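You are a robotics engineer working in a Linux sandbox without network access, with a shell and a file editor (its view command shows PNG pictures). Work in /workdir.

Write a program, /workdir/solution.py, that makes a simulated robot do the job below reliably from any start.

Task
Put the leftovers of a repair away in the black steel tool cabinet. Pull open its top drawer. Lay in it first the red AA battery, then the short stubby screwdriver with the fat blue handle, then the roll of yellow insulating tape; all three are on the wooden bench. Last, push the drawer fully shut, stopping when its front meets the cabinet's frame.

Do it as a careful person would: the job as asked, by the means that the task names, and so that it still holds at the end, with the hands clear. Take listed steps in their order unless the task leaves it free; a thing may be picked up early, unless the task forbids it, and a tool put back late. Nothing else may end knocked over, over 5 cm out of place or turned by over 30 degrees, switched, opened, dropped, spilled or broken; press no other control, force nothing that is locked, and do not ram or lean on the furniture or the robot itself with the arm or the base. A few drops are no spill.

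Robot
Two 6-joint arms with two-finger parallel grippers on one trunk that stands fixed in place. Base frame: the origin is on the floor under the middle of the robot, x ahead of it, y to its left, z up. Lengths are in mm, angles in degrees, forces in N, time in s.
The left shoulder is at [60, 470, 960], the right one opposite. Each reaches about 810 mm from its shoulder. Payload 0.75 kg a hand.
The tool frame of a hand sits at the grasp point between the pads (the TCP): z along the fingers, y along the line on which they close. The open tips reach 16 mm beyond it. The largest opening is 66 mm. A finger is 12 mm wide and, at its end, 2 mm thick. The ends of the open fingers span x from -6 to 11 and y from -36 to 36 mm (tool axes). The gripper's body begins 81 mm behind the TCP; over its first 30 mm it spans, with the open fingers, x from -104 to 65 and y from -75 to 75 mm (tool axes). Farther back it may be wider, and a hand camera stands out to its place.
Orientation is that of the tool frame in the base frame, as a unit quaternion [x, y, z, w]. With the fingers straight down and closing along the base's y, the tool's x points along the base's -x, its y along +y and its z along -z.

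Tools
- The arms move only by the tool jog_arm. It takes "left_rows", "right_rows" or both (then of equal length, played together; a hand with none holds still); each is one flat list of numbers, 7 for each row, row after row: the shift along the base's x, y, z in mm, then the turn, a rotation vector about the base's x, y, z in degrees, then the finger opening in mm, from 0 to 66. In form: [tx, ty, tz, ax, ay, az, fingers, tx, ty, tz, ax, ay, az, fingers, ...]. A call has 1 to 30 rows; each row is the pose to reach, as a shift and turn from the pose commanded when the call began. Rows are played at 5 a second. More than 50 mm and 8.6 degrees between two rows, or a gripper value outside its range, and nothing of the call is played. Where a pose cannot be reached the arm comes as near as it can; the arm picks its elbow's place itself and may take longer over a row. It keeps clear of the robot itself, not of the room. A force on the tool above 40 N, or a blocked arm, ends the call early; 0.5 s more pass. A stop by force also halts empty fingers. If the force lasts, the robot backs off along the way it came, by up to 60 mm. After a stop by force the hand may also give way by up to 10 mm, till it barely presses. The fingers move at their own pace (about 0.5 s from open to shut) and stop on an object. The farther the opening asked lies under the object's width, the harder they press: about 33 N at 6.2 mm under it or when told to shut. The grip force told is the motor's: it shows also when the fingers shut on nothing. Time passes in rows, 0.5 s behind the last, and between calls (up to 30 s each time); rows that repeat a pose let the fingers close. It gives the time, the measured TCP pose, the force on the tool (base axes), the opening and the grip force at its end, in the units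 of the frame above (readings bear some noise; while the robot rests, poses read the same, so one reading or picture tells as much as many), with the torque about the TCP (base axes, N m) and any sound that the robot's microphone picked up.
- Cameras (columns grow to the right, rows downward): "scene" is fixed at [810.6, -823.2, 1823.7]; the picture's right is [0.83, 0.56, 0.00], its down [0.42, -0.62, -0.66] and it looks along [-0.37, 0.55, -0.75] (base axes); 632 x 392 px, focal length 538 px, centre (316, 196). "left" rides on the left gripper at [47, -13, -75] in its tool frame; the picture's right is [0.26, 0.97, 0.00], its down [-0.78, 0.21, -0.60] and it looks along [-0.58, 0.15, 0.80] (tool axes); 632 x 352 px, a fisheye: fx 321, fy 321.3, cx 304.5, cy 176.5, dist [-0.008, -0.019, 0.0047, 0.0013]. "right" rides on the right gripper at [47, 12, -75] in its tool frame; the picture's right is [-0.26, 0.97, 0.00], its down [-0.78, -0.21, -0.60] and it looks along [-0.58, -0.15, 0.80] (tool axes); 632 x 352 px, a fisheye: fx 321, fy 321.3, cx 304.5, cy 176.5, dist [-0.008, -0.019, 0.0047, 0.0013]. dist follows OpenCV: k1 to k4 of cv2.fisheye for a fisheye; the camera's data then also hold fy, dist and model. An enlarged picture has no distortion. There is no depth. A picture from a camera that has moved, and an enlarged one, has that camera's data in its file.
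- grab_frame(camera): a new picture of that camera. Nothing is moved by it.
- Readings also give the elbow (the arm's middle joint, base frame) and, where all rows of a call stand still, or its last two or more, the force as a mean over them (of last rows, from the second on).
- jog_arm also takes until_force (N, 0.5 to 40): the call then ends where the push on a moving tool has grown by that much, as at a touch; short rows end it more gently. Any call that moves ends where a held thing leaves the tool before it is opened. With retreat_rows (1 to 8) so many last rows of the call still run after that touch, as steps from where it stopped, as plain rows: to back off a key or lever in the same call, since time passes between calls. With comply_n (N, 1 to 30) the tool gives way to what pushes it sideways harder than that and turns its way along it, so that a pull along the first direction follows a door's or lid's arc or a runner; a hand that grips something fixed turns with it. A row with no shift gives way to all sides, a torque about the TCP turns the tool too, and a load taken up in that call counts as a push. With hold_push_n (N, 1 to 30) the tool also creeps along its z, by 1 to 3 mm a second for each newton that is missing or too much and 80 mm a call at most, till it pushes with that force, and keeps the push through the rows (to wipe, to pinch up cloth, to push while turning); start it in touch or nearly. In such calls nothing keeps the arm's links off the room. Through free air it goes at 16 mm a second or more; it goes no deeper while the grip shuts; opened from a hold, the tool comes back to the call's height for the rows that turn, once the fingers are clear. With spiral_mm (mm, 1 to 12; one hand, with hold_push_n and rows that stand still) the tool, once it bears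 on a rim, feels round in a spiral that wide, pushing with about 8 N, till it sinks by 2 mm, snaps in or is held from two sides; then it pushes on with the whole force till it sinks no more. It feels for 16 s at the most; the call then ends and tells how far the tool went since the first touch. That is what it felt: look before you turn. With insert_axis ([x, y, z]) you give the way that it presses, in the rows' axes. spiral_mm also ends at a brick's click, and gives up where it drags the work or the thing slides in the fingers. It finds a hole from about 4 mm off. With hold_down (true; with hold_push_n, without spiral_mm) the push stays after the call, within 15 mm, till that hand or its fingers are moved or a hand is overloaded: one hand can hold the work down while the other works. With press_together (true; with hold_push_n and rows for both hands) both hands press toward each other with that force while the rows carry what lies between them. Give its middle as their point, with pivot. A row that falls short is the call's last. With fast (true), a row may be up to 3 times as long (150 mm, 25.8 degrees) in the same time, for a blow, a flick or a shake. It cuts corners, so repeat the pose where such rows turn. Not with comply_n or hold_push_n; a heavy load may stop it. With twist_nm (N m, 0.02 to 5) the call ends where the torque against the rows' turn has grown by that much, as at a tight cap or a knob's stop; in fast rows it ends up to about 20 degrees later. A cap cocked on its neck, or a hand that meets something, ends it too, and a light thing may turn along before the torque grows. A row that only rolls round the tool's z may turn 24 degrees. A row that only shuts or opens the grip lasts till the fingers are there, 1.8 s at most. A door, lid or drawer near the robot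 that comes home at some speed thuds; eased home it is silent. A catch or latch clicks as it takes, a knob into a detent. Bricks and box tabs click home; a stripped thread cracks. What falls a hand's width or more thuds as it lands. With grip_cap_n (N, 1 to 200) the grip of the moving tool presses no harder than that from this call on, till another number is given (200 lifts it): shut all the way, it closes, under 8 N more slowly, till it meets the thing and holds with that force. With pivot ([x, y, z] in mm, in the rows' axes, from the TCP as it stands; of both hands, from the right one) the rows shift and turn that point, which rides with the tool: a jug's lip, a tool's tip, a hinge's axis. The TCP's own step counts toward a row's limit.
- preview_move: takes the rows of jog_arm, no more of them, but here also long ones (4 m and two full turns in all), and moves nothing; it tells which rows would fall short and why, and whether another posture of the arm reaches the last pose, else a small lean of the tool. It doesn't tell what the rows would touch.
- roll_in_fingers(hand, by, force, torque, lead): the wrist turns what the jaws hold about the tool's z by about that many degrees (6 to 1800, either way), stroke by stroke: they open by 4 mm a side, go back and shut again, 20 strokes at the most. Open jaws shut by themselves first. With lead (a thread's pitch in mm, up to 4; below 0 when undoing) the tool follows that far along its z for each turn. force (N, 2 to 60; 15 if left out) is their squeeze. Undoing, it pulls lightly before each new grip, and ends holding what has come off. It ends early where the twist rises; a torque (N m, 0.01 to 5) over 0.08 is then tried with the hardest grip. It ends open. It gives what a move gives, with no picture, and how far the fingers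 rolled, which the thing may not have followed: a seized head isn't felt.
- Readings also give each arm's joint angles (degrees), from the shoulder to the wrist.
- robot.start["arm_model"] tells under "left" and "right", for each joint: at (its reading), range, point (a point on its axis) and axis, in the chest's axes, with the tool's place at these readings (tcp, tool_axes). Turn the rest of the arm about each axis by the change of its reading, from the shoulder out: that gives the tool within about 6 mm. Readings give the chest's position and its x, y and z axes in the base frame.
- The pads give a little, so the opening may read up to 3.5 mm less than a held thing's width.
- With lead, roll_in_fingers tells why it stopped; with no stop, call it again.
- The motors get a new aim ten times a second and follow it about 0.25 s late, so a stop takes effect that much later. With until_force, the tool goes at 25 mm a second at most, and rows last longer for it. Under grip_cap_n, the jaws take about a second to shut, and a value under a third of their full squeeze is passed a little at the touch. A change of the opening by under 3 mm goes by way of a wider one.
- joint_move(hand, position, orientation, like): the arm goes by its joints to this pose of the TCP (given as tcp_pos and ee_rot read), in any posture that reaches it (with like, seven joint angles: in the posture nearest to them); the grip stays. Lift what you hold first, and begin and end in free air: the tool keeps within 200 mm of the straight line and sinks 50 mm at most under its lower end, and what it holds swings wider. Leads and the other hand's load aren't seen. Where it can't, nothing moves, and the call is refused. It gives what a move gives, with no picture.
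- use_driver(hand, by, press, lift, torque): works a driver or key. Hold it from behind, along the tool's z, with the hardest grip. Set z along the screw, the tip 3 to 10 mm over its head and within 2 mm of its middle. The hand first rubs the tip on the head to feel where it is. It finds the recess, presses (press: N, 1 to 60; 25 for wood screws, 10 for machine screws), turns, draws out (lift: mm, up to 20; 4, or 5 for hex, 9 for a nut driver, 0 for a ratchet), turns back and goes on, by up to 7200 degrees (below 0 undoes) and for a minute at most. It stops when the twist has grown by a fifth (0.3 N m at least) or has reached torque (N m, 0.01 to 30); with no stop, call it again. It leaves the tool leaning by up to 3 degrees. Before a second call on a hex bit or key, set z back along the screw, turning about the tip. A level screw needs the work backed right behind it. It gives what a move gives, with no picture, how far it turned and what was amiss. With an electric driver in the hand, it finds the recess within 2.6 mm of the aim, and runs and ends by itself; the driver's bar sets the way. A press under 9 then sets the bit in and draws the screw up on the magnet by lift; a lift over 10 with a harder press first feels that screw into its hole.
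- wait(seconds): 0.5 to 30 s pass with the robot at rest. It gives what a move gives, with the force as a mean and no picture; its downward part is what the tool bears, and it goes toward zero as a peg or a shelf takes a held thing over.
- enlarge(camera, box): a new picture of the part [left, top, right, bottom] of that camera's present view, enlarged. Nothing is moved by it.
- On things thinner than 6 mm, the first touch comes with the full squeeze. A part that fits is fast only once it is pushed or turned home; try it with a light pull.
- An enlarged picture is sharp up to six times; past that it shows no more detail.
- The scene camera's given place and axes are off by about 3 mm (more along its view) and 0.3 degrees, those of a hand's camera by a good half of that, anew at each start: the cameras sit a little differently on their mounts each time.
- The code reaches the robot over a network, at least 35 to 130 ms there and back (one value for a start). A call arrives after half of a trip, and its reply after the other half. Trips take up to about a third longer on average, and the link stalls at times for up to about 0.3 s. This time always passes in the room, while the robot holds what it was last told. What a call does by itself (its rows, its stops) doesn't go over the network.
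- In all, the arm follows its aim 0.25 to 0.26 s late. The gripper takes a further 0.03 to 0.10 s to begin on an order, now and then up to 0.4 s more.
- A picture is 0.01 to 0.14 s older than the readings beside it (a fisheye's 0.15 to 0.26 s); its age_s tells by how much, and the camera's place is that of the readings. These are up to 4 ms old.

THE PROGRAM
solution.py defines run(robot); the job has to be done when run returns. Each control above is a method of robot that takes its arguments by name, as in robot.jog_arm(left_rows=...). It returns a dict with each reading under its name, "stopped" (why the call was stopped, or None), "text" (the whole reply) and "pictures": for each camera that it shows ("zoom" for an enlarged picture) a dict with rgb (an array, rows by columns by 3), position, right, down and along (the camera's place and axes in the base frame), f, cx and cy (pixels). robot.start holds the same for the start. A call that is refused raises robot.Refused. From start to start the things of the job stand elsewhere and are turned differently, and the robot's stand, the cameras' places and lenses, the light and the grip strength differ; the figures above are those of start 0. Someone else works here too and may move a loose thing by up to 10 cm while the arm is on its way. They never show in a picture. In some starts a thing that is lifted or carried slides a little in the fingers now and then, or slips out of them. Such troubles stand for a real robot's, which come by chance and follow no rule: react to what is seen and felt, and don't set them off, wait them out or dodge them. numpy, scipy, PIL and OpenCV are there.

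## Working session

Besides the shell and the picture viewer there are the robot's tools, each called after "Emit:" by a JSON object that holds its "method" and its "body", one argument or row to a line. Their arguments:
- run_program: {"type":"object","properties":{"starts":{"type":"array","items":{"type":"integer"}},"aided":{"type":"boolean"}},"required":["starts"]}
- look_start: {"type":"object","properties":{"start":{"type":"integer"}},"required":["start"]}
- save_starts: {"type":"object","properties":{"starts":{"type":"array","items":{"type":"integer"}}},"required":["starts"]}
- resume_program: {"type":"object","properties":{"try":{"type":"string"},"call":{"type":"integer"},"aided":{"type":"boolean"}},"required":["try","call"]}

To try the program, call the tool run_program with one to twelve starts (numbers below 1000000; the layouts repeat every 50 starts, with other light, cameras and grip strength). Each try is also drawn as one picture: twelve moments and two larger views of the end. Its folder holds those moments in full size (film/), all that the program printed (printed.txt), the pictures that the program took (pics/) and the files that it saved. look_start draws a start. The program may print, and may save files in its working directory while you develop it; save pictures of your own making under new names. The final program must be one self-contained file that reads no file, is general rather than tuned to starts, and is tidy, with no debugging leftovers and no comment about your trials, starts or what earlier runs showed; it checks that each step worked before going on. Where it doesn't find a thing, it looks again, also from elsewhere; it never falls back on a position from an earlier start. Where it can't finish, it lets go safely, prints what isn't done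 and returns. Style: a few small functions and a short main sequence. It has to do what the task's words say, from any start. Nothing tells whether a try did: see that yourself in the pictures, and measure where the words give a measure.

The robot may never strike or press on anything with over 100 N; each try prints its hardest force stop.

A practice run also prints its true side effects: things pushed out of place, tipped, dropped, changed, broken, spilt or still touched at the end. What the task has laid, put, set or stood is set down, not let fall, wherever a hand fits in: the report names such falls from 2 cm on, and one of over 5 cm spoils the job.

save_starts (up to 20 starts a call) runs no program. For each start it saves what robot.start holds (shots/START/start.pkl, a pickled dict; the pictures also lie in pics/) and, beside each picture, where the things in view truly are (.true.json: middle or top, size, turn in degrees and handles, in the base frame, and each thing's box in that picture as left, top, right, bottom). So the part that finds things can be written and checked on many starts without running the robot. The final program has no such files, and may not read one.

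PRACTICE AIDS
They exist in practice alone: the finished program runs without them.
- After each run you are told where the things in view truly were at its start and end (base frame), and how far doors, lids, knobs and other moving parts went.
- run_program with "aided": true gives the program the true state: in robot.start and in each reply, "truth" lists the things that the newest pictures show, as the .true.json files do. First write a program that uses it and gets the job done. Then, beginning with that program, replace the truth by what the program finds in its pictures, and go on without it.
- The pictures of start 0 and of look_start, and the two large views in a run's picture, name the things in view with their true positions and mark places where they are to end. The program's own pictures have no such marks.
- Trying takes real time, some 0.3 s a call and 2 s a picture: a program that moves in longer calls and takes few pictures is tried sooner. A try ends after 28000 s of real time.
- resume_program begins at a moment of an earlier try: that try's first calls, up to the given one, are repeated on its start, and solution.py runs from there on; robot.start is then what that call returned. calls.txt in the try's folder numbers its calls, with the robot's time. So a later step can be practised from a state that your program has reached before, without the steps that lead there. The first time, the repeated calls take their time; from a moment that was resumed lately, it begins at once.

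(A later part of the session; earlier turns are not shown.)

```bash
cd /workdir && sed -n 520,1010p main.py
```

```text
        if seen is not None:
            sightings.append((i, k, project(view, seen[:3]), np.r_[place[:2], BENCH_TOP + item.height]))

    def misfit(v):
        now, shifts = [arm.mounted(view, v[:6]) for view in views], v[6:].reshape(-1, 2)
        errors = [v[:6] * [.08, .1, .1, .02, .02, .02]] * 3 + [v[6:] * .008]
        for i, j, these, those in shared:
            base = now[i]["position"] - now[j]["position"]
            a, b = np.cross(rays(now[i], these), base), rays(now[j], those)
            errors.append(np.degrees((a * b).sum(1) / np.sqrt((a**2 + np.cross(b, base)**2).sum(1) + 1)))
        for i, k, pixel, point in sightings:
            errors += [.08 * (project(now[i], point + [*shifts[k], 0]) - pixel)] * 6
        return np.concatenate(errors)

    limits = np.r_[4, 2, 2, 10, 8, 10, [60] * 2 * len(landmarks)]
    v = np.zeros(len(limits))
    for scale in (2, .5, .15):
        v = least_squares(misfit, v, loss="cauchy", f_scale=scale, bounds=(-limits, limits), max_nfev=30).x
    return v[:6]


def calibrate(arm, middle, landmarks):
    """Look at a part of the bench from all round, and set the arm's joint offsets by that."""
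    views = []
    for target, angles in zip(cycle([*landmarks.values(), middle]), TOUR):
        arm.view((middle + target[:3]) / 2, 290, *angles)
        views.append(arm.look())
    arm.offsets = joint_offsets(arm, views, landmarks)


# ---------------------------------------------------------------- choosing hand poses

def hand_balls(opening):
    """A hand's bulk as balls (x, y, z, radius) in the tool frame."""
    half = opening / 2
    side = np.array([(2, half, 11, 5), (2, half, 0, 9), (-6, half + 6, -15, 8), (9, half + 6, -15, 8),
                     (-13, half + 14, -35, 10), (12, half + 14, -35, 10), (-18, half + 17, -58, 12),
                     (20, half + 17, -58, 12), (-10, 57, -90, 16), (10, 57, -90, 16), (53, 14, -84, 12)])
    middle = [(0, 0, -110, 36), (0, 0, -155, 36), (0, 0, -200, 36), (-78, 0, -125, 36)]
    return np.vstack([side, side * [1, -1, 1, 1], middle])


def item_balls(item):
    return np.array([(along, 0, 0, radius) for along, radius in item.spine])


def holding(item, spots, angles):
    """The hand poses at those angles that hold the item at those spots, fingertips on the surface."""
    poses = np.c_[np.broadcast_to(spots, angles.shape), angles]
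    rot, (roll, pitch) = attitude(poses), np.abs(np.sin(np.radians(angles[:, 1:]))).T
    fingers = rot.apply([0, 0, 1])
    depth = (item.height - 5 * pitch - item.width / 2 * roll) / -fingers[:, 2]
    poses[:, :3] += fingers * depth[:, None] - rot.apply(FINGERTIPS)
    return poses


def strain(arm, poses):
    """The cost of each pose stretching the arm or, far worse, lying beyond its joints' easy range."""
    joints = np.abs(arm.aim(poses) - arm.offsets)
    excess = [joints[:, 1] - MOST_LEAN, joints[:, 3] - 70, 17 - joints[:, 4], joints[:, 5] - 150,
              np.linalg.norm(arm.wrist(poses[:, :3], attitude(poses)), axis=1) - STRETCH + 3]
    return 50 * np.maximum(excess, 0).sum(0) + np.maximum(55 - joints[:, 2], 0)**2 / 50


def crowding(centres, radii, points, blocks):
    """The cost of each set of balls coming within 18 mm of loose points or, worse, of furniture."""
    def lack(room):
        return np.maximum(18 - (room - radii).min(1), 0)**2
    cost = lack(cKDTree(points).query(centres, distance_upper_bound=60)[0]) / 10
    for frame, low, high in blocks:
        local = to_local(frame, centres)
        cost += lack(np.linalg.norm(local - np.clip(local, low, high), axis=-1)) / 4
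    return cost


def hand_crowding(poses, opening, points, blocks):
    balls = hand_balls(opening)
    centres = poses[:, None, :3] + balls[:, :3] @ attitude(poses).inv().as_matrix()
    return crowding(centres, balls[:, 3], points, blocks)


def bulk(item, place):
    """Points over the item's surface."""
    shell = unit(grid([-1, -.4, .4, 1], [-1, -.4, .4, 1], [0, 1]))
    return to_base(place, np.vstack([ball[:3] + shell * np.minimum(ball[3], [99, 99, item.height])
                                     for ball in item_balls(item)]))


# ---------------------------------------------------------------- the job

class Job:
    def __init__(self, robot):
        self.robot, self.left, self.right = robot, Arm(robot, "left"), Arm(robot, "right")
        self.cabinet = self.drawer = self.slide = self.contents = self.relay = self.home = self.hooked = None
        self.places, self.tints = {}, {}

    def use(self, arm):
        """Clear the way for one arm."""
        (self.left if arm is self.right else self.right).stand_aside()
        return arm

    # Looking.

    def scene(self, at=None, radius=0):
        picture = photograph(self.robot, "scene")
        return picture if at is None else enlarged(self.robot, "scene", picture, at, radius)

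    def pan(self, spins):
        """Pictures from over the drawer's left side."""
        arm, pictures = self.use(self.left), []
        arm.opening = OPEN
        stand = to_base(self.cabinet, [TRUNK_FRONT + 210 - self.cabinet[0], 320, BENCH_TOP + 80])
        for spin in spins:
            arm.swing(np.r_[stand, self.cabinet[3] + spin, 0, 8])
            pictures.append(arm.look())
        return pictures

    def bench_middle(self):
        return to_base(self.cabinet, [0, BENCH_SIDE + 140, BENCH_TOP])

    def over_bench(self, spot):
        x, y, _ = to_local(self.cabinet, spot)
        return BENCH_FRONT - 25 < x < 260 and BENCH_SIDE - 25 < y < 800

    def over_drawer(self, spot):
        x, y, _ = to_local(self.drawer, spot)
        return DRAWER_FRONT - 15 < x < self.slide + 100 and abs(y) < DRAWER_SIDE + 15

    def surface_under(self, spot):
        return BENCH_TOP if self.over_bench(spot) else DRAWER_FLOOR

    def take_stock(self, items):
        """Note where the scene camera shows these items on the bench."""
        picture = self.scene(self.bench_middle(), 280)
        seen = {item: detect(picture, item, BENCH_TOP, self.over_bench) for item in items}
        self.places.update({item: place for item, place in seen.items() if place is not None})

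    def get_bearings(self):
        """Find the cabinet and the items, and calibrate the left arm on them."""
        ahead, pictures = np.array([620., -220, 0, 0]), [self.scene()]
        self.left.stand_aside()
        self.cabinet = find_cabinet(pictures + [self.scene()], ahead, 240, 12)
        if self.cabinet is None:
            self.cabinet = ahead + [0, 0, 60, 0]
            self.cabinet = find_cabinet(self.pan([0, -25, -50, -75]), ahead, 240, 12)
        if self.cabinet is None:
            raise Unfinished("the cabinet was not found")
        self.take_stock(ITEMS)
        calibrate(self.left, self.bench_middle(), self.places)
        closer = find_cabinet(self.pan([-15, -40, -65]), self.cabinet, 60, 0)
        if closer is None:
            raise Unfinished("the top drawer's pull was not found")
        self.cabinet += (closer - self.cabinet) * [.5, 1, 0, 0]  # the hand's camera is the surer one sideways

    def survey_drawer(self):
        """Measure how far the drawer is out, and map what lies in it and where the items' colours show."""
        pictures = self.pan([-130, -105, -80, -55, -30])
        self.drawer = find_drawer(pictures, self.cabinet, self.slide)
        if self.drawer is None:
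            raise Unfinished("the drawer is not seen to be open")
        self.slide = np.linalg.norm((self.cabinet - self.drawer)[:2])
        xs, ys = np.arange(DRAWER_FRONT + 10, self.slide + 20, 1.5), np.arange(-180, DRAWER_SIDE - 20, 1.5)
        floor = to_base(self.drawer, grid(xs, ys, [DRAWER_FLOOR + 7])).reshape(len(xs), len(ys), 3)
        rgb = np.nan_to_num(colours(pictures, floor)).astype(np.uint8)
        self.contents = floor[cv2.absdiff(rgb, cv2.medianBlur(rgb, 31)).max(-1) > 40]
        self.tints = {item: floor[item.colour(*cv2.split(rgb + 1.))] for item in ITEMS}

    def shows_in_drawer(self, item, before):
        """Whether the item's colour shows in the drawer where it did not before."""
        self.survey_drawer()
        return (cKDTree(before).query(self.tints[item])[0] > 8).sum() > 15

    def searches(self, near):
        """Pictures in which to seek an item: first where it was, then all over bench and drawer."""
        yield self.scene(near, 180)
        self.use(self.left).stand_aside()
        yield self.scene(near, 180)
        yield self.scene(near, 400)
        spots = grid([-130, 0, 130], [420, 540, 660], [BENCH_TOP])
        spots = np.vstack([spots, grid(np.arange(110 - self.slide, 0, 100), [230, 110, -10], [DRAWER_FLOOR])])
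        for spot in [near, *sorted(to_base(self.cabinet, spots), key=lambda s: np.linalg.norm((s - near)[:2]))]:
            self.left.view(spot, BENCH_TOP + 240 - spot[2])
            yield self.left.look(spot, 140)

    def locate(self, item, near):
        """The item's place and the surface on which it lies, both None where it is not found."""
        for picture in self.searches(near):
            for surface, allowed in (BENCH_TOP, self.over_bench), (DRAWER_FLOOR, self.over_drawer):
                place = detect(picture, item, surface, allowed)
                if place is not None:
                    return place, surface
        return None, None

    # Planning.

    def loose(self):
        """Points over the loose things that hand and load keep clear of."""
        return np.vstack([self.contents, *(bulk(item, place) for item, place in self.places.items())])

    def blocks(self, surface):
        """The furniture round the drawer's floor, as (frame, low corner, high corner)."""
        return [] if surface == BENCH_TOP else [
            (self.cabinet, [BENCH_FRONT, BENCH_SIDE, 0], [600, 2000, BENCH_TOP]),
            (self.cabinet, [PULL_DEPTH - 2, -BENCH_SIDE, 0], [600, BENCH_SIDE, CABINET_TOP]),
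            (self.drawer, [0, -DRAWER_SIDE, 0], [DRAWER_FRONT, DRAWER_SIDE + 15, DRAWER_TOP]),
            (self.drawer, [0, DRAWER_SIDE, 0], [600, DRAWER_SIDE + 15, PULL_TOP - 5])]

    def berths(self, arm):
        """Where this arm sets things down: the surface, spots on it, the hand's spin and a cost for each."""
        if arm is self.left and self.relay:
            spots = to_base(self.cabinet, grid(range(BENCH_FRONT + 50, 40, 10),
                                               range(BENCH_SIDE + 50, BENCH_SIDE + 200, 10), [BENCH_TOP]))
            way = self.right.shoulder - spots
            return BENCH_TOP, spots, heading(way), np.linalg.norm(way, axis=1) / 8
        inset, ys = (20, range(0, DRAWER_SIDE - 20, 8)) if arm is self.left else (80, range(-120, 100, 8))
        xs = np.arange(DRAWER_FRONT + inset, self.slide + 20 - inset, 8)
        spots = to_base(self.drawer, grid(xs, ys, [DRAWER_FLOOR]))
        return DRAWER_FLOOR, spots, heading(spots - arm.shoulder), np.zeros(len(spots))

    def plan_lay(self, arm, item, half_turn=0, pitch=25):
        """A hand pose and a free place for the item; the items to come keep their room."""
        surface, spots, spins, costs = self.berths(arm)
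        options = grid(range(len(spots)), range(-30, 31, 15), [0], range(15, 51, 5))
        index, kept = options[:, 0].astype(int), np.empty((0, 3))
        angles = options[:, 1:] + np.outer(spins[index], [1, 0, 0])
        for each in [item] if self.relay else ITEMS[ITEMS.index(item):][::-1]:
            places, balls = np.c_[spots[index] + [0, 0, each.height], angles[:, 0] + half_turn], item_balls(each)
            poses = holding(each, places[:, :3], angles)
            cost = (costs[index] + strain(arm, poses) + abs(options[:, 1]) / 6 + angles[:, 2] / 3
                    + abs(angles[:, 2] - pitch) * (each is item) / 2
                    + hand_crowding(poses, min(each.width + 14, OPEN), self.loose(), self.blocks(surface))
                    + crowding(to_base(places, balls[:, :3]), balls[:, 3],
                               np.vstack([self.loose(), kept]), self.blocks(surface)))
            kept = np.vstack([kept, bulk(each, places[cost.argmin()])])
        return poses[cost.argmin()], places[cost.argmin()]

    def plan_grasp(self, arm, item, place, surface):
        """The hand pose that takes the item squarely, at about the pitch at which it will be laid, or None."""
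        radial = heading(place[:3] - arm.shoulder)
        angles = grid(radial + np.arange(-110, 111, 2.5), range(-30, 31, 3), np.arange(0, 56, 2.5))
        twist = askew(angles[:, 0] - place[3]) * (len(item.spine) > 1)
        poses = holding(item, place[:3], angles)
        cost = (strain(arm, poses) + twist**2 / 10 + angles[:, 1]**2 * item.width / item.height / 16
                + (angles[:, 2] - self.plan_lay(arm, item)[0][5])**2 / 25 + abs(angles[:, 0] - radial) / 10
                + hand_crowding(poses, item.opening, self.loose(), self.blocks(surface)))
        return poses[cost.argmin()] if surface == BENCH_TOP or cost.min() < 150 else None

    # Carrying.

    def inspect(self, arm, item, place, surface, grasp):
        """Hover before the grasp; gives the item's place as seen from there, or else from above, or None."""
        def hover():
            pose = backed_off(grasp, 20 + 50 * np.tan(np.radians(grasp[5])), 55)
            arm.rise(CARRY_LEVEL)
            arm.swing(backed_off(pose, 0, BENCH_TOP - surface + 20))
            arm.settle(pose)

        def measure():
            return detect(arm.look(place[:3], 75), item, surface, around(place, 80), place[3])

        hover()
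        seen = measure()
        if seen is None:
            arm.rise(CARRY_LEVEL)
            arm.view(place[:3], BENCH_TOP + 210 - surface, 0, 0, grasp[5] / 3)
            seen = measure()
            if seen is not None:
                hover()
        return seen

    def sight(self, arm, item, place, surface):
        """Measure the item from close by till it lies where expected; gives its place and a grasp, or None."""
        if not arm.offsets.any():
            calibrate(arm, to_base(self.cabinet, [BENCH_FRONT + 60, BENCH_SIDE + 40, BENCH_TOP]), {item: place})
        for _ in range(3):
            grasp = self.plan_grasp(arm, item, place, surface)
            seen = None if grasp is None else self.inspect(arm, item, place, surface, grasp)
            if seen is None:
                break
            (*shift, turn), place = seen - place, seen
            if np.linalg.norm([*shift, askew(turn)]) < 25:
                return place, grasp + [*shift, 0, 0, 0]
        return None

    def pick(self, arm, item, grasp):
        """Lower the fingers round the item and shut them, unless they land on something."""
        arm.opening = item.opening
        arm.move(backed_off(grasp, item.run_in, 40), step=12)
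        for up in 26, 14:
            arm.move(backed_off(grasp, item.run_in, up), step=6)
            if arm.force[2] > 13 and arm.pose[2] > grasp[2] + up + 4:
                return
        arm.settle(backed_off(grasp, item.run_in, 12), step=8)
        arm.settle(backed_off(grasp, 0, 9), step=4)
        arm.touch_down(22)
        arm.grip(0)

    def lay(self, arm, item, taken_from, grasp):
        """Carry the held item to its berth and set it down; gives its place, or None if it is lost."""
        pose, place = self.plan_lay(arm, item, 180 * (abs(wrap(grasp[3] - taken_from[3])) > 90), grasp[5])
        legs = [lambda: arm.rise(CARRY_LEVEL, step=10),
                lambda: arm.swing(backed_off(pose, 12, CARRY_LEVEL - pose[2])),
                lambda: arm.settle(backed_off(pose, 0, 50)),
                lambda: arm.move(backed_off(pose, 0, 12), step=6)]
        for leg in legs:
            leg()
            if not arm.holds(item):
                return None
        if not arm.touch_down(45):
            raise Unfinished(f"nothing was felt under the {item.name}")
        return place if arm.holds(item) else None

    def carrier(self, item, place, surface, passed_on):
        """The arm that takes the item from this place; the left one first turns what lies awkwardly for the right."""
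        left, right = (np.linalg.norm(place[:2] - arm.shoulder[:2]) < FAR for arm in (self.left, self.right))
        if not right or left and not self.relay:
            return self.left
        if not left or passed_on or surface == DRAWER_FLOOR:
            return self.right
        roll = self.plan_grasp(self.right, item, place, surface)[4]
        return self.right if abs(roll) < 8 else self.left

    def carry(self, arm, item, place, surface):
        """One attempt to take the item to its berth; gives its new place, or None."""
        with suppress(Stopped):
            sighted = self.sight(arm, item, place, surface)
            if sighted:
                self.pick(arm, item, sighted[1])
        for _ in range(3):
            with suppress(Stopped):
                return self.lay(arm, item, *sighted) if arm.holds(item) else None
            arm.grip(0)
        raise Unfinished(f"the {item.name} could not be set down")

    def put_away(self, item):
        """Carry the item, anew from wherever it gets to, till it has been laid in the drawer and shows there."""
        self.take_stock(ITEMS[ITEMS.index(item):])
        near, before = self.places.pop(item, self.bench_middle())[:3], self.tints[item]
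        laid, in_drawer = None, 0
        for _ in range(12):
            place, surface = self.locate(item, near)
            in_drawer += surface == DRAWER_FLOOR
            if place is None or in_drawer > 3:
                break
            arm = self.use(self.carrier(item, place, surface, laid is not None))
            laid = self.carry(arm, item, place, surface)
            near = place[:3] if arm.opening else np.r_[arm.pose[:2], self.surface_under(arm.pose[:3])]
            arm.release()
            if laid is not None and laid[2] < BENCH_TOP and self.shows_in_drawer(item, before):
                self.places[item] = laid
                return
        if surface == BENCH_TOP or not self.shows_in_drawer(item, before) and place is None:
            raise Unfinished(f"the {item.name} {'was not found' if place is None else 'could not be carried'}")
        print(f"The {item.name} lies in the drawer where it came to rest; it could not be laid anew.")

    # The drawer.

    def at_drawer(self, x, z, spin=0, roll=0, inward=210):
        """A pose of the right hand before the cabinet, on a line that far inward of its shoulder."""
        y = np.clip(self.right.shoulder[1] + inward - self.cabinet[1], -200, 200)
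        return np.r_[to_base(self.cabinet, [x, y, z]), self.cabinet[3] + spin, roll, 0]

    def level(self, x, z, aslant=0):
        """Such a pose with the fingers pointing at the cabinet, one over the other."""
        return self.at_drawer(x, z, 105 + aslant, -82, 300 + 2 * aslant)

    def advance(self):
        """How far the right hand has got along the drawer's runners."""
        return to_local(self.cabinet, self.right.pose[:3])[0]

    def ahead(self, far):
        return turned([far, 0, 0], self.cabinet[3])

    def pinch_pull(self, z):
        """Find the pull's height with the hand's camera and its lip by feel, and pinch it."""
        arm = self.right
        arm.opening = OPEN
        arm.settle(self.level(-95, z), step=20)
        arm.move(self.level(-78, z), step=6)
        z = find_pull(arm.look(), self.cabinet, to_local(self.cabinet, arm.pose[:3])[1])
        if z is None:
            return False
        arm.opening = 14
        with suppress(Stopped):
            for x, up in (-95, 17), (-78, 6), (-60, 2):
                arm.move(self.level(x, z + up), step=5)
        if arm.feel(self.ahead(80)):
            self.home = self.advance(), z + 4
            arm.step(self.ahead(-8) + [0, 0, 3])
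            arm.grip(OPEN)
        if arm.gap > OPEN - 4:
            with suppress(Stopped):
                arm.move(self.level(self.home[0] + 26, z + 2), step=3)
            arm.grip(0)
            if abs(arm.gap - PULL_HEIGHT) < 7:
                return True
        arm.grip(14)
        arm.move(self.level(-95, arm.pose[2]), step=6)
        return False

    def pull_handle(self):
        """Draw the pull as far as the wrist has room before the trunk."""
        arm = self.use(self.right)
        arm.move(self.level(-95, CARRY_LEVEL))
        if not any(self.pinch_pull(PULL_TOP + up) for up in (-5, 15, -20, 5)):
            raise Unfinished("the drawer's pull could not be gripped")
        gripped, x = arm.pose, self.advance()
        self.slide = np.clip(gripped[0] - TRUNK_FRONT - 285, 108, 220)
        for out, step in (25, 4), (self.slide / 2, 10), (self.slide, 10):
            arm.move(gripped - np.r_[self.ahead(out), 0, 0, 0], step)
        held = abs(arm.gap - PULL_HEIGHT) < 7
        arm.grip(62)
        arm.move(self.level(x - self.slide - 40, gripped[2], 24), step=8)
        if not held:
            raise Unfinished("the drawer's pull slipped out of the fingers")

    def open_drawer(self):
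        """Start the drawer by its pull, then draw it on with the fingers behind its front."""
        arm, depth = self.right, PULL_TOP - 17
        self.pull_handle()
        arm.rise(CARRY_LEVEL)
        arm.grip(0)
        start = DRAWER_FRONT + 47 + self.home[0] / 2 - self.slide
        arm.move(self.at_drawer(start, CARRY_LEVEL))
        arm.settle(self.at_drawer(start, depth + 60))
        arm.move(self.at_drawer(start, depth), step=8)
        end = max(TRUNK_FRONT + 120 - self.cabinet[0], DRAWER_FRONT + 15 - DRAWER_TRAVEL)
        for x in np.linspace(start, end + 20, 5)[1:]:
            arm.move(self.at_drawer(x, depth), step=8)
        arm.move(self.at_drawer(end, depth), step=3)
        self.hooked = self.advance()
        self.slide = DRAWER_FRONT + 15 - self.hooked
        arm.move(self.at_drawer(self.hooked + 15, depth + 10), step=6)
        self.survey_drawer()
        floor = to_base(self.drawer, [150, 130, 0]) - self.left.shoulder
        corner = to_base(self.cabinet, [BENCH_FRONT + 60, BENCH_SIDE + 60, 0]) - self.right.shoulder
        self.relay = np.linalg.norm(corner[:2]) < FAR - 15 < np.linalg.norm(floor[:2])

    def shut_drawer(self):
        """Push the drawer in from above, then ease it home to where its pull was felt at first."""
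        arm, (home, z), room = self.use(self.right), self.home, TRUNK_FRONT + 305 - self.cabinet[0]
        start, depth = self.hooked - DRAWER_FRONT - 40, PULL_TOP - 10
        arm.offsets = np.zeros(6)
        arm.grip(0)
        arm.swing(self.at_drawer(start, CARRY_LEVEL))
        arm.settle(self.at_drawer(start, depth + 40))
        arm.move(self.at_drawer(start + 4, depth + 15), step=7)
        for x in np.linspace(start + 25, room, 5):
            arm.move(self.at_drawer(x, depth), step=7)
        arm.move(self.at_drawer(room - 20, depth + 15), step=7)
        arm.rise(CARRY_LEVEL)
        arm.opening = 14
        arm.move(self.level(room - 40, CARRY_LEVEL))
        arm.settle(self.level(room - 40, z), step=20)
        for x in np.linspace(room - 20, home - 25, 4):
            arm.move(self.level(x, z), step=7)
        for _ in range(6):
            if arm.feel(self.ahead(home + 6 - self.advance())) and self.advance() > home - 1.5:
                break
        gap = home - self.advance()
        arm.move(self.level(home - gap - 50, z), step=10)
        if gap > 3:
            raise Unfinished(f"the drawer stops {gap:.0f} mm short")

    def let_go(self):
        """Set down what a hand still holds, and take both hands away."""
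        for arm in self.left, self.right:
            with suppress(Unfinished, self.robot.Refused):
                if any(arm.holds(item) for item in ITEMS) and abs(arm.pose[4]) < 45:
                    arm.feel([0, 0, DRAWER_FLOOR - arm.pose[2]])
                if arm.opening == 0:
                    arm.grip(min(arm.gap + 14, OPEN))
                arm.stand_aside()


def run(robot):
    job = Job(robot)
    steps = [("find the cabinet", job.get_bearings), ("open the top drawer", job.open_drawer)]
    steps += [(f"lay the {item.name} in the drawer", lambda item=item: job.put_away(item)) for item in ITEMS]
    steps += [("shut the drawer", job.shut_drawer)]
    try:
        while steps:
            steps[0][1]()
            steps.pop(0)
    except (Unfinished, robot.Refused) as trouble:
        print(f"Stopped: {trouble}. Not done: {'; '.join(name for name, _ in steps)}.")
    job.let_go()
```

Emit:
{"method": "run_program", "body": {
  "starts": [153,157]
}}

```text
start 153: the program ran to its end; ended at 537 s after 334 calls; force stops 0; side effects: none; picture: runs/028_start153/film.png
truly, at the start (base frame, mm): top drawer cabinet drawer middle [787.0, -265.0, 751.0], slid to 0.0 (shut 0.0, open 435.0); aa battery middle [473.0, 288.0, 857.0], turned -172.0 degrees; stubby screwdriver middle [531.0, 209.0, 866.0], turned 165.0 degrees; insulating tape middle [533.0, 125.0, 859.0], turned -105.0 degrees; solder sucker plunger middle [748.0, 151.0, 865.0], slid to -0.0 (shut 0.0, open 36.0)
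truly, at the end (base frame, mm): top drawer cabinet drawer middle [787.0, -265.0, 751.0], slid to 0.2 (shut 0.0, open 435.0); stubby screwdriver middle [853.0, -58.0, 754.0], turned 131.0 degrees; insulating tape middle [756.0, -144.0, 747.0], turned -135.0 degrees; tweezers middle [741.0, 482.0, 853.0], turned -90.0 degrees; tweezers leg middle [746.0, 480.0, 853.0], turned to -0.0 degrees (shut 0.0, open 4.0)
truly, parts that move: top drawer cabinet drawer slides from 0 (shut) to 435 (open) mm: 0 at the start, 0 to 358.1 on the way, 0.2 at the end; solder sucker plunger slides from 0 (shut) to 36 (open) mm: -0 at the start, -0 to -0 on the way, -0 at the end; solder sucker release button slides from 0 (shut) to 2 (open) mm: -0 at the start, -0 to -0 on the way, -0 at the end; tweezers leg turns from 0 (shut) to 4 (open) degrees: -0 at the start, -0 to -0 on the way, -0 at the end; forceps arm turns from 0 (shut) to 32 (open) degrees: 0 at the start, 0 to 0 on the way, 0 at the end; holder cradle turns from 0 (shut) to 40 (open) degrees: -0 at the start, -0 to -0 on the way, -0 at the end; second drawer cabinet drawer slides from 0 (shut) to 435 (open) mm: 0 at the start, 0 to 0 on the way, 0 at the end; third drawer cabinet drawer slides from 0 (shut) to 435 (open) mm: 0 at the start, 0 to 0 on the way, 0 at the end

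start 157: the program ran to its end; ended at 515 s after 337 calls; force stops 0; side effects: none; picture: runs/028_start157/film.png
truly, at the start (base frame, mm): top drawer cabinet drawer middle [787.0, -165.0, 751.0], slid to 0.0 (shut 0.0, open 435.0); aa battery middle [436.0, 396.0, 857.0], turned 95.0 degrees; stubby screwdriver middle [470.0, 260.0, 866.0], turned -28.0 degrees; insulating tape middle [629.0, 390.0, 859.0], turned -64.0 degrees
truly, at the end (base frame, mm): top drawer cabinet drawer middle [787.0, -165.0, 751.0], slid to -0.0 (shut 0.0, open 435.0); stubby screwdriver middle [754.0, -81.0, 754.0], turned -56.0 degrees; insulating tape middle [871.0, 43.0, 747.0], turned -100.0 degrees; tweezers middle [741.0, 582.0, 853.0], turned -90.0 degrees; tweezers leg middle [746.0, 580.0, 853.0], turned to -0.0 degrees (shut 0.0, open 4.0)
truly, parts that move: top drawer cabinet drawer slides from 0 (shut) to 435 (open) mm: 0 at the start, 0 to 359.8 on the way, -0 at the end; tweezers leg turns from 0 (shut) to 4 (open) degrees: -0 at the start, -0 to -0 on the way, -0 at the end; solder sucker plunger slides from 0 (shut) to 36 (open) mm: -0 at the start, -0 to -0 on the way, -0 at the end; solder sucker release button slides from 0 (shut) to 2 (open) mm: -0 at the start, -0 to -0 on the way, -0 at the end; forceps arm turns from 0 (shut) to 32 (open) degrees: 0 at the start, 0 to 0 on the way, 0 at the end; tilt lock knob turns from 0 (shut) to 180 (open) degrees: 0 at the start, 0 to 0 on the way, 0 at the end; short jaw clamp screw turns from 0 (shut) to 63 (open) degrees: 1.5 at the start, 1.5 to 1.5 on the way, 1.5 at the end; holder cradle turns from 0 (shut) to 40 (open) degrees: -0 at the start, -0 to -0 on the way, -0 at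 the end
```

View /workdir/runs/028_start153/film.png

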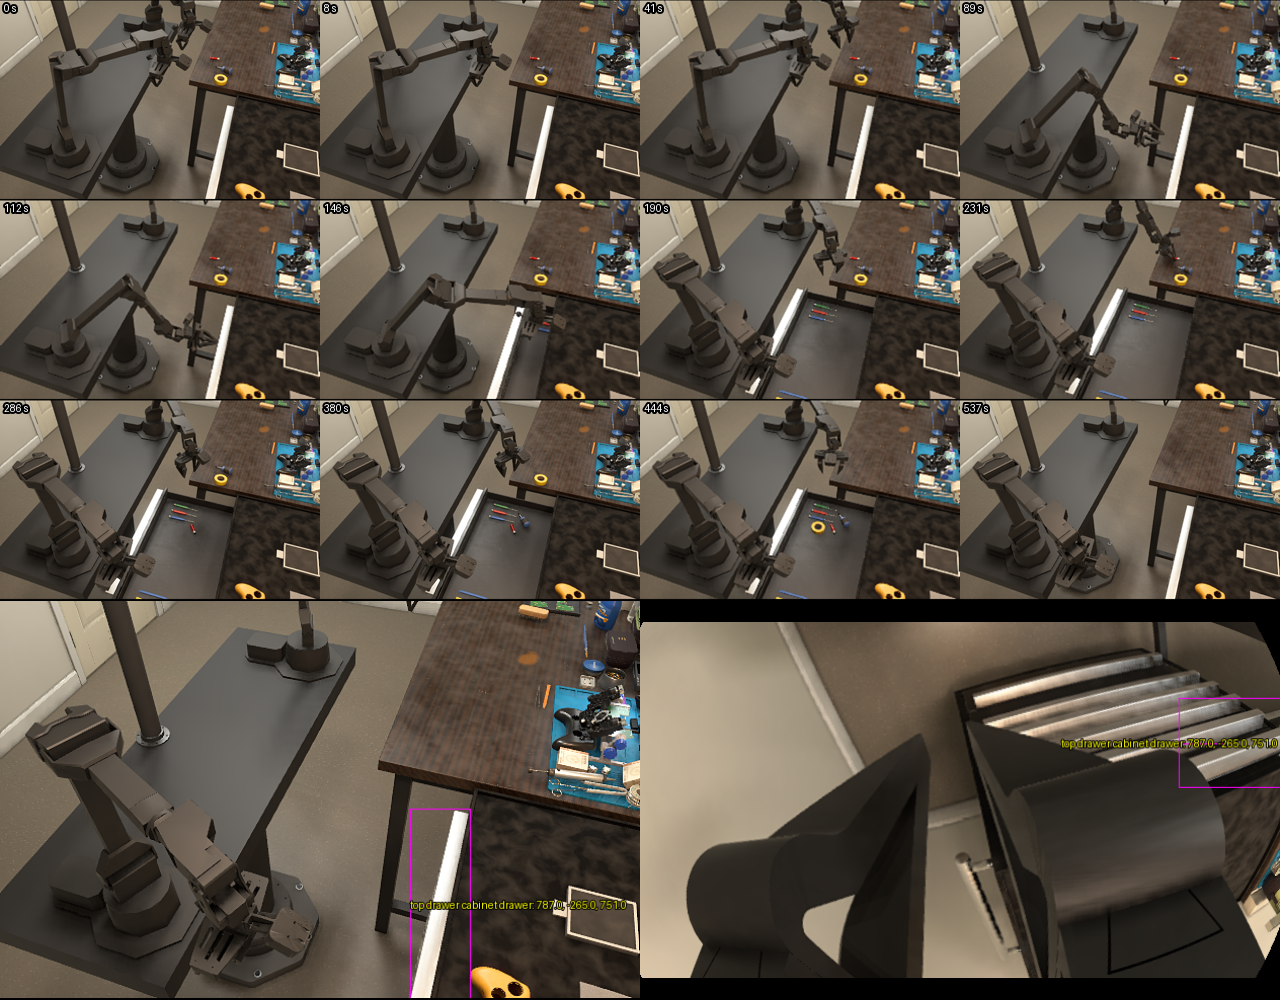

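```bash
cd /workdir && for d in runs/028_*; do echo $d; cat $d/printed.txt; ls $d; ls $d/pics | tail -8; done; cat mont.py
```

```text
runs/028_start153
calls.txt
film
film.png
pics
printed.txt
solution.py
313_left.json
313_left.png
317_left.json
317_left.png
320_left.json
320_left.png
323_left.json
323_left.png
runs/028_start157
calls.txt
film
film.png
pics
printed.txt
solution.py
321_left.json
321_left.png
324_left.json
324_left.png
327_left.json
327_left.png
330_left.json
330_left.png
import sys,cv2,numpy as np
def mont(files,out,cols=3,scale=1.0,labels=None):
    ims=[cv2.imread(f) if isinstance(f,str) else f for f in files]
    h=max(i.shape[0] for i in ims);w=max(i.shape[1] for i in ims)
    rows=(len(ims)+cols-1)//cols
    M=np.zeros((rows*h,cols*w,3),np.uint8)
    for k,i in enumerate(ims):
        r,c=divmod(k,cols);M[r*h:r*h+i.shape[0],c*w:c*w+i.shape[1]]=i
        t=labels[k] if labels else (files[k][-34:] if isinstance(files[k],str) else str(k))
        cv2.putText(M,str(t),(c*w+4,r*h+14),0,0.45,(0,255,0),1)
    if scale!=1: M=cv2.resize(M,None,fx=scale,fy=scale,interpolation=cv2.INTER_AREA if scale<1 else cv2.INTER_CUBIC)
    cv2.imwrite(out,M)
if __name__=='__main__':
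    mont(sys.argv[4:],sys.argv[1],int(sys.argv[2]),float(sys.argv[3]))
```

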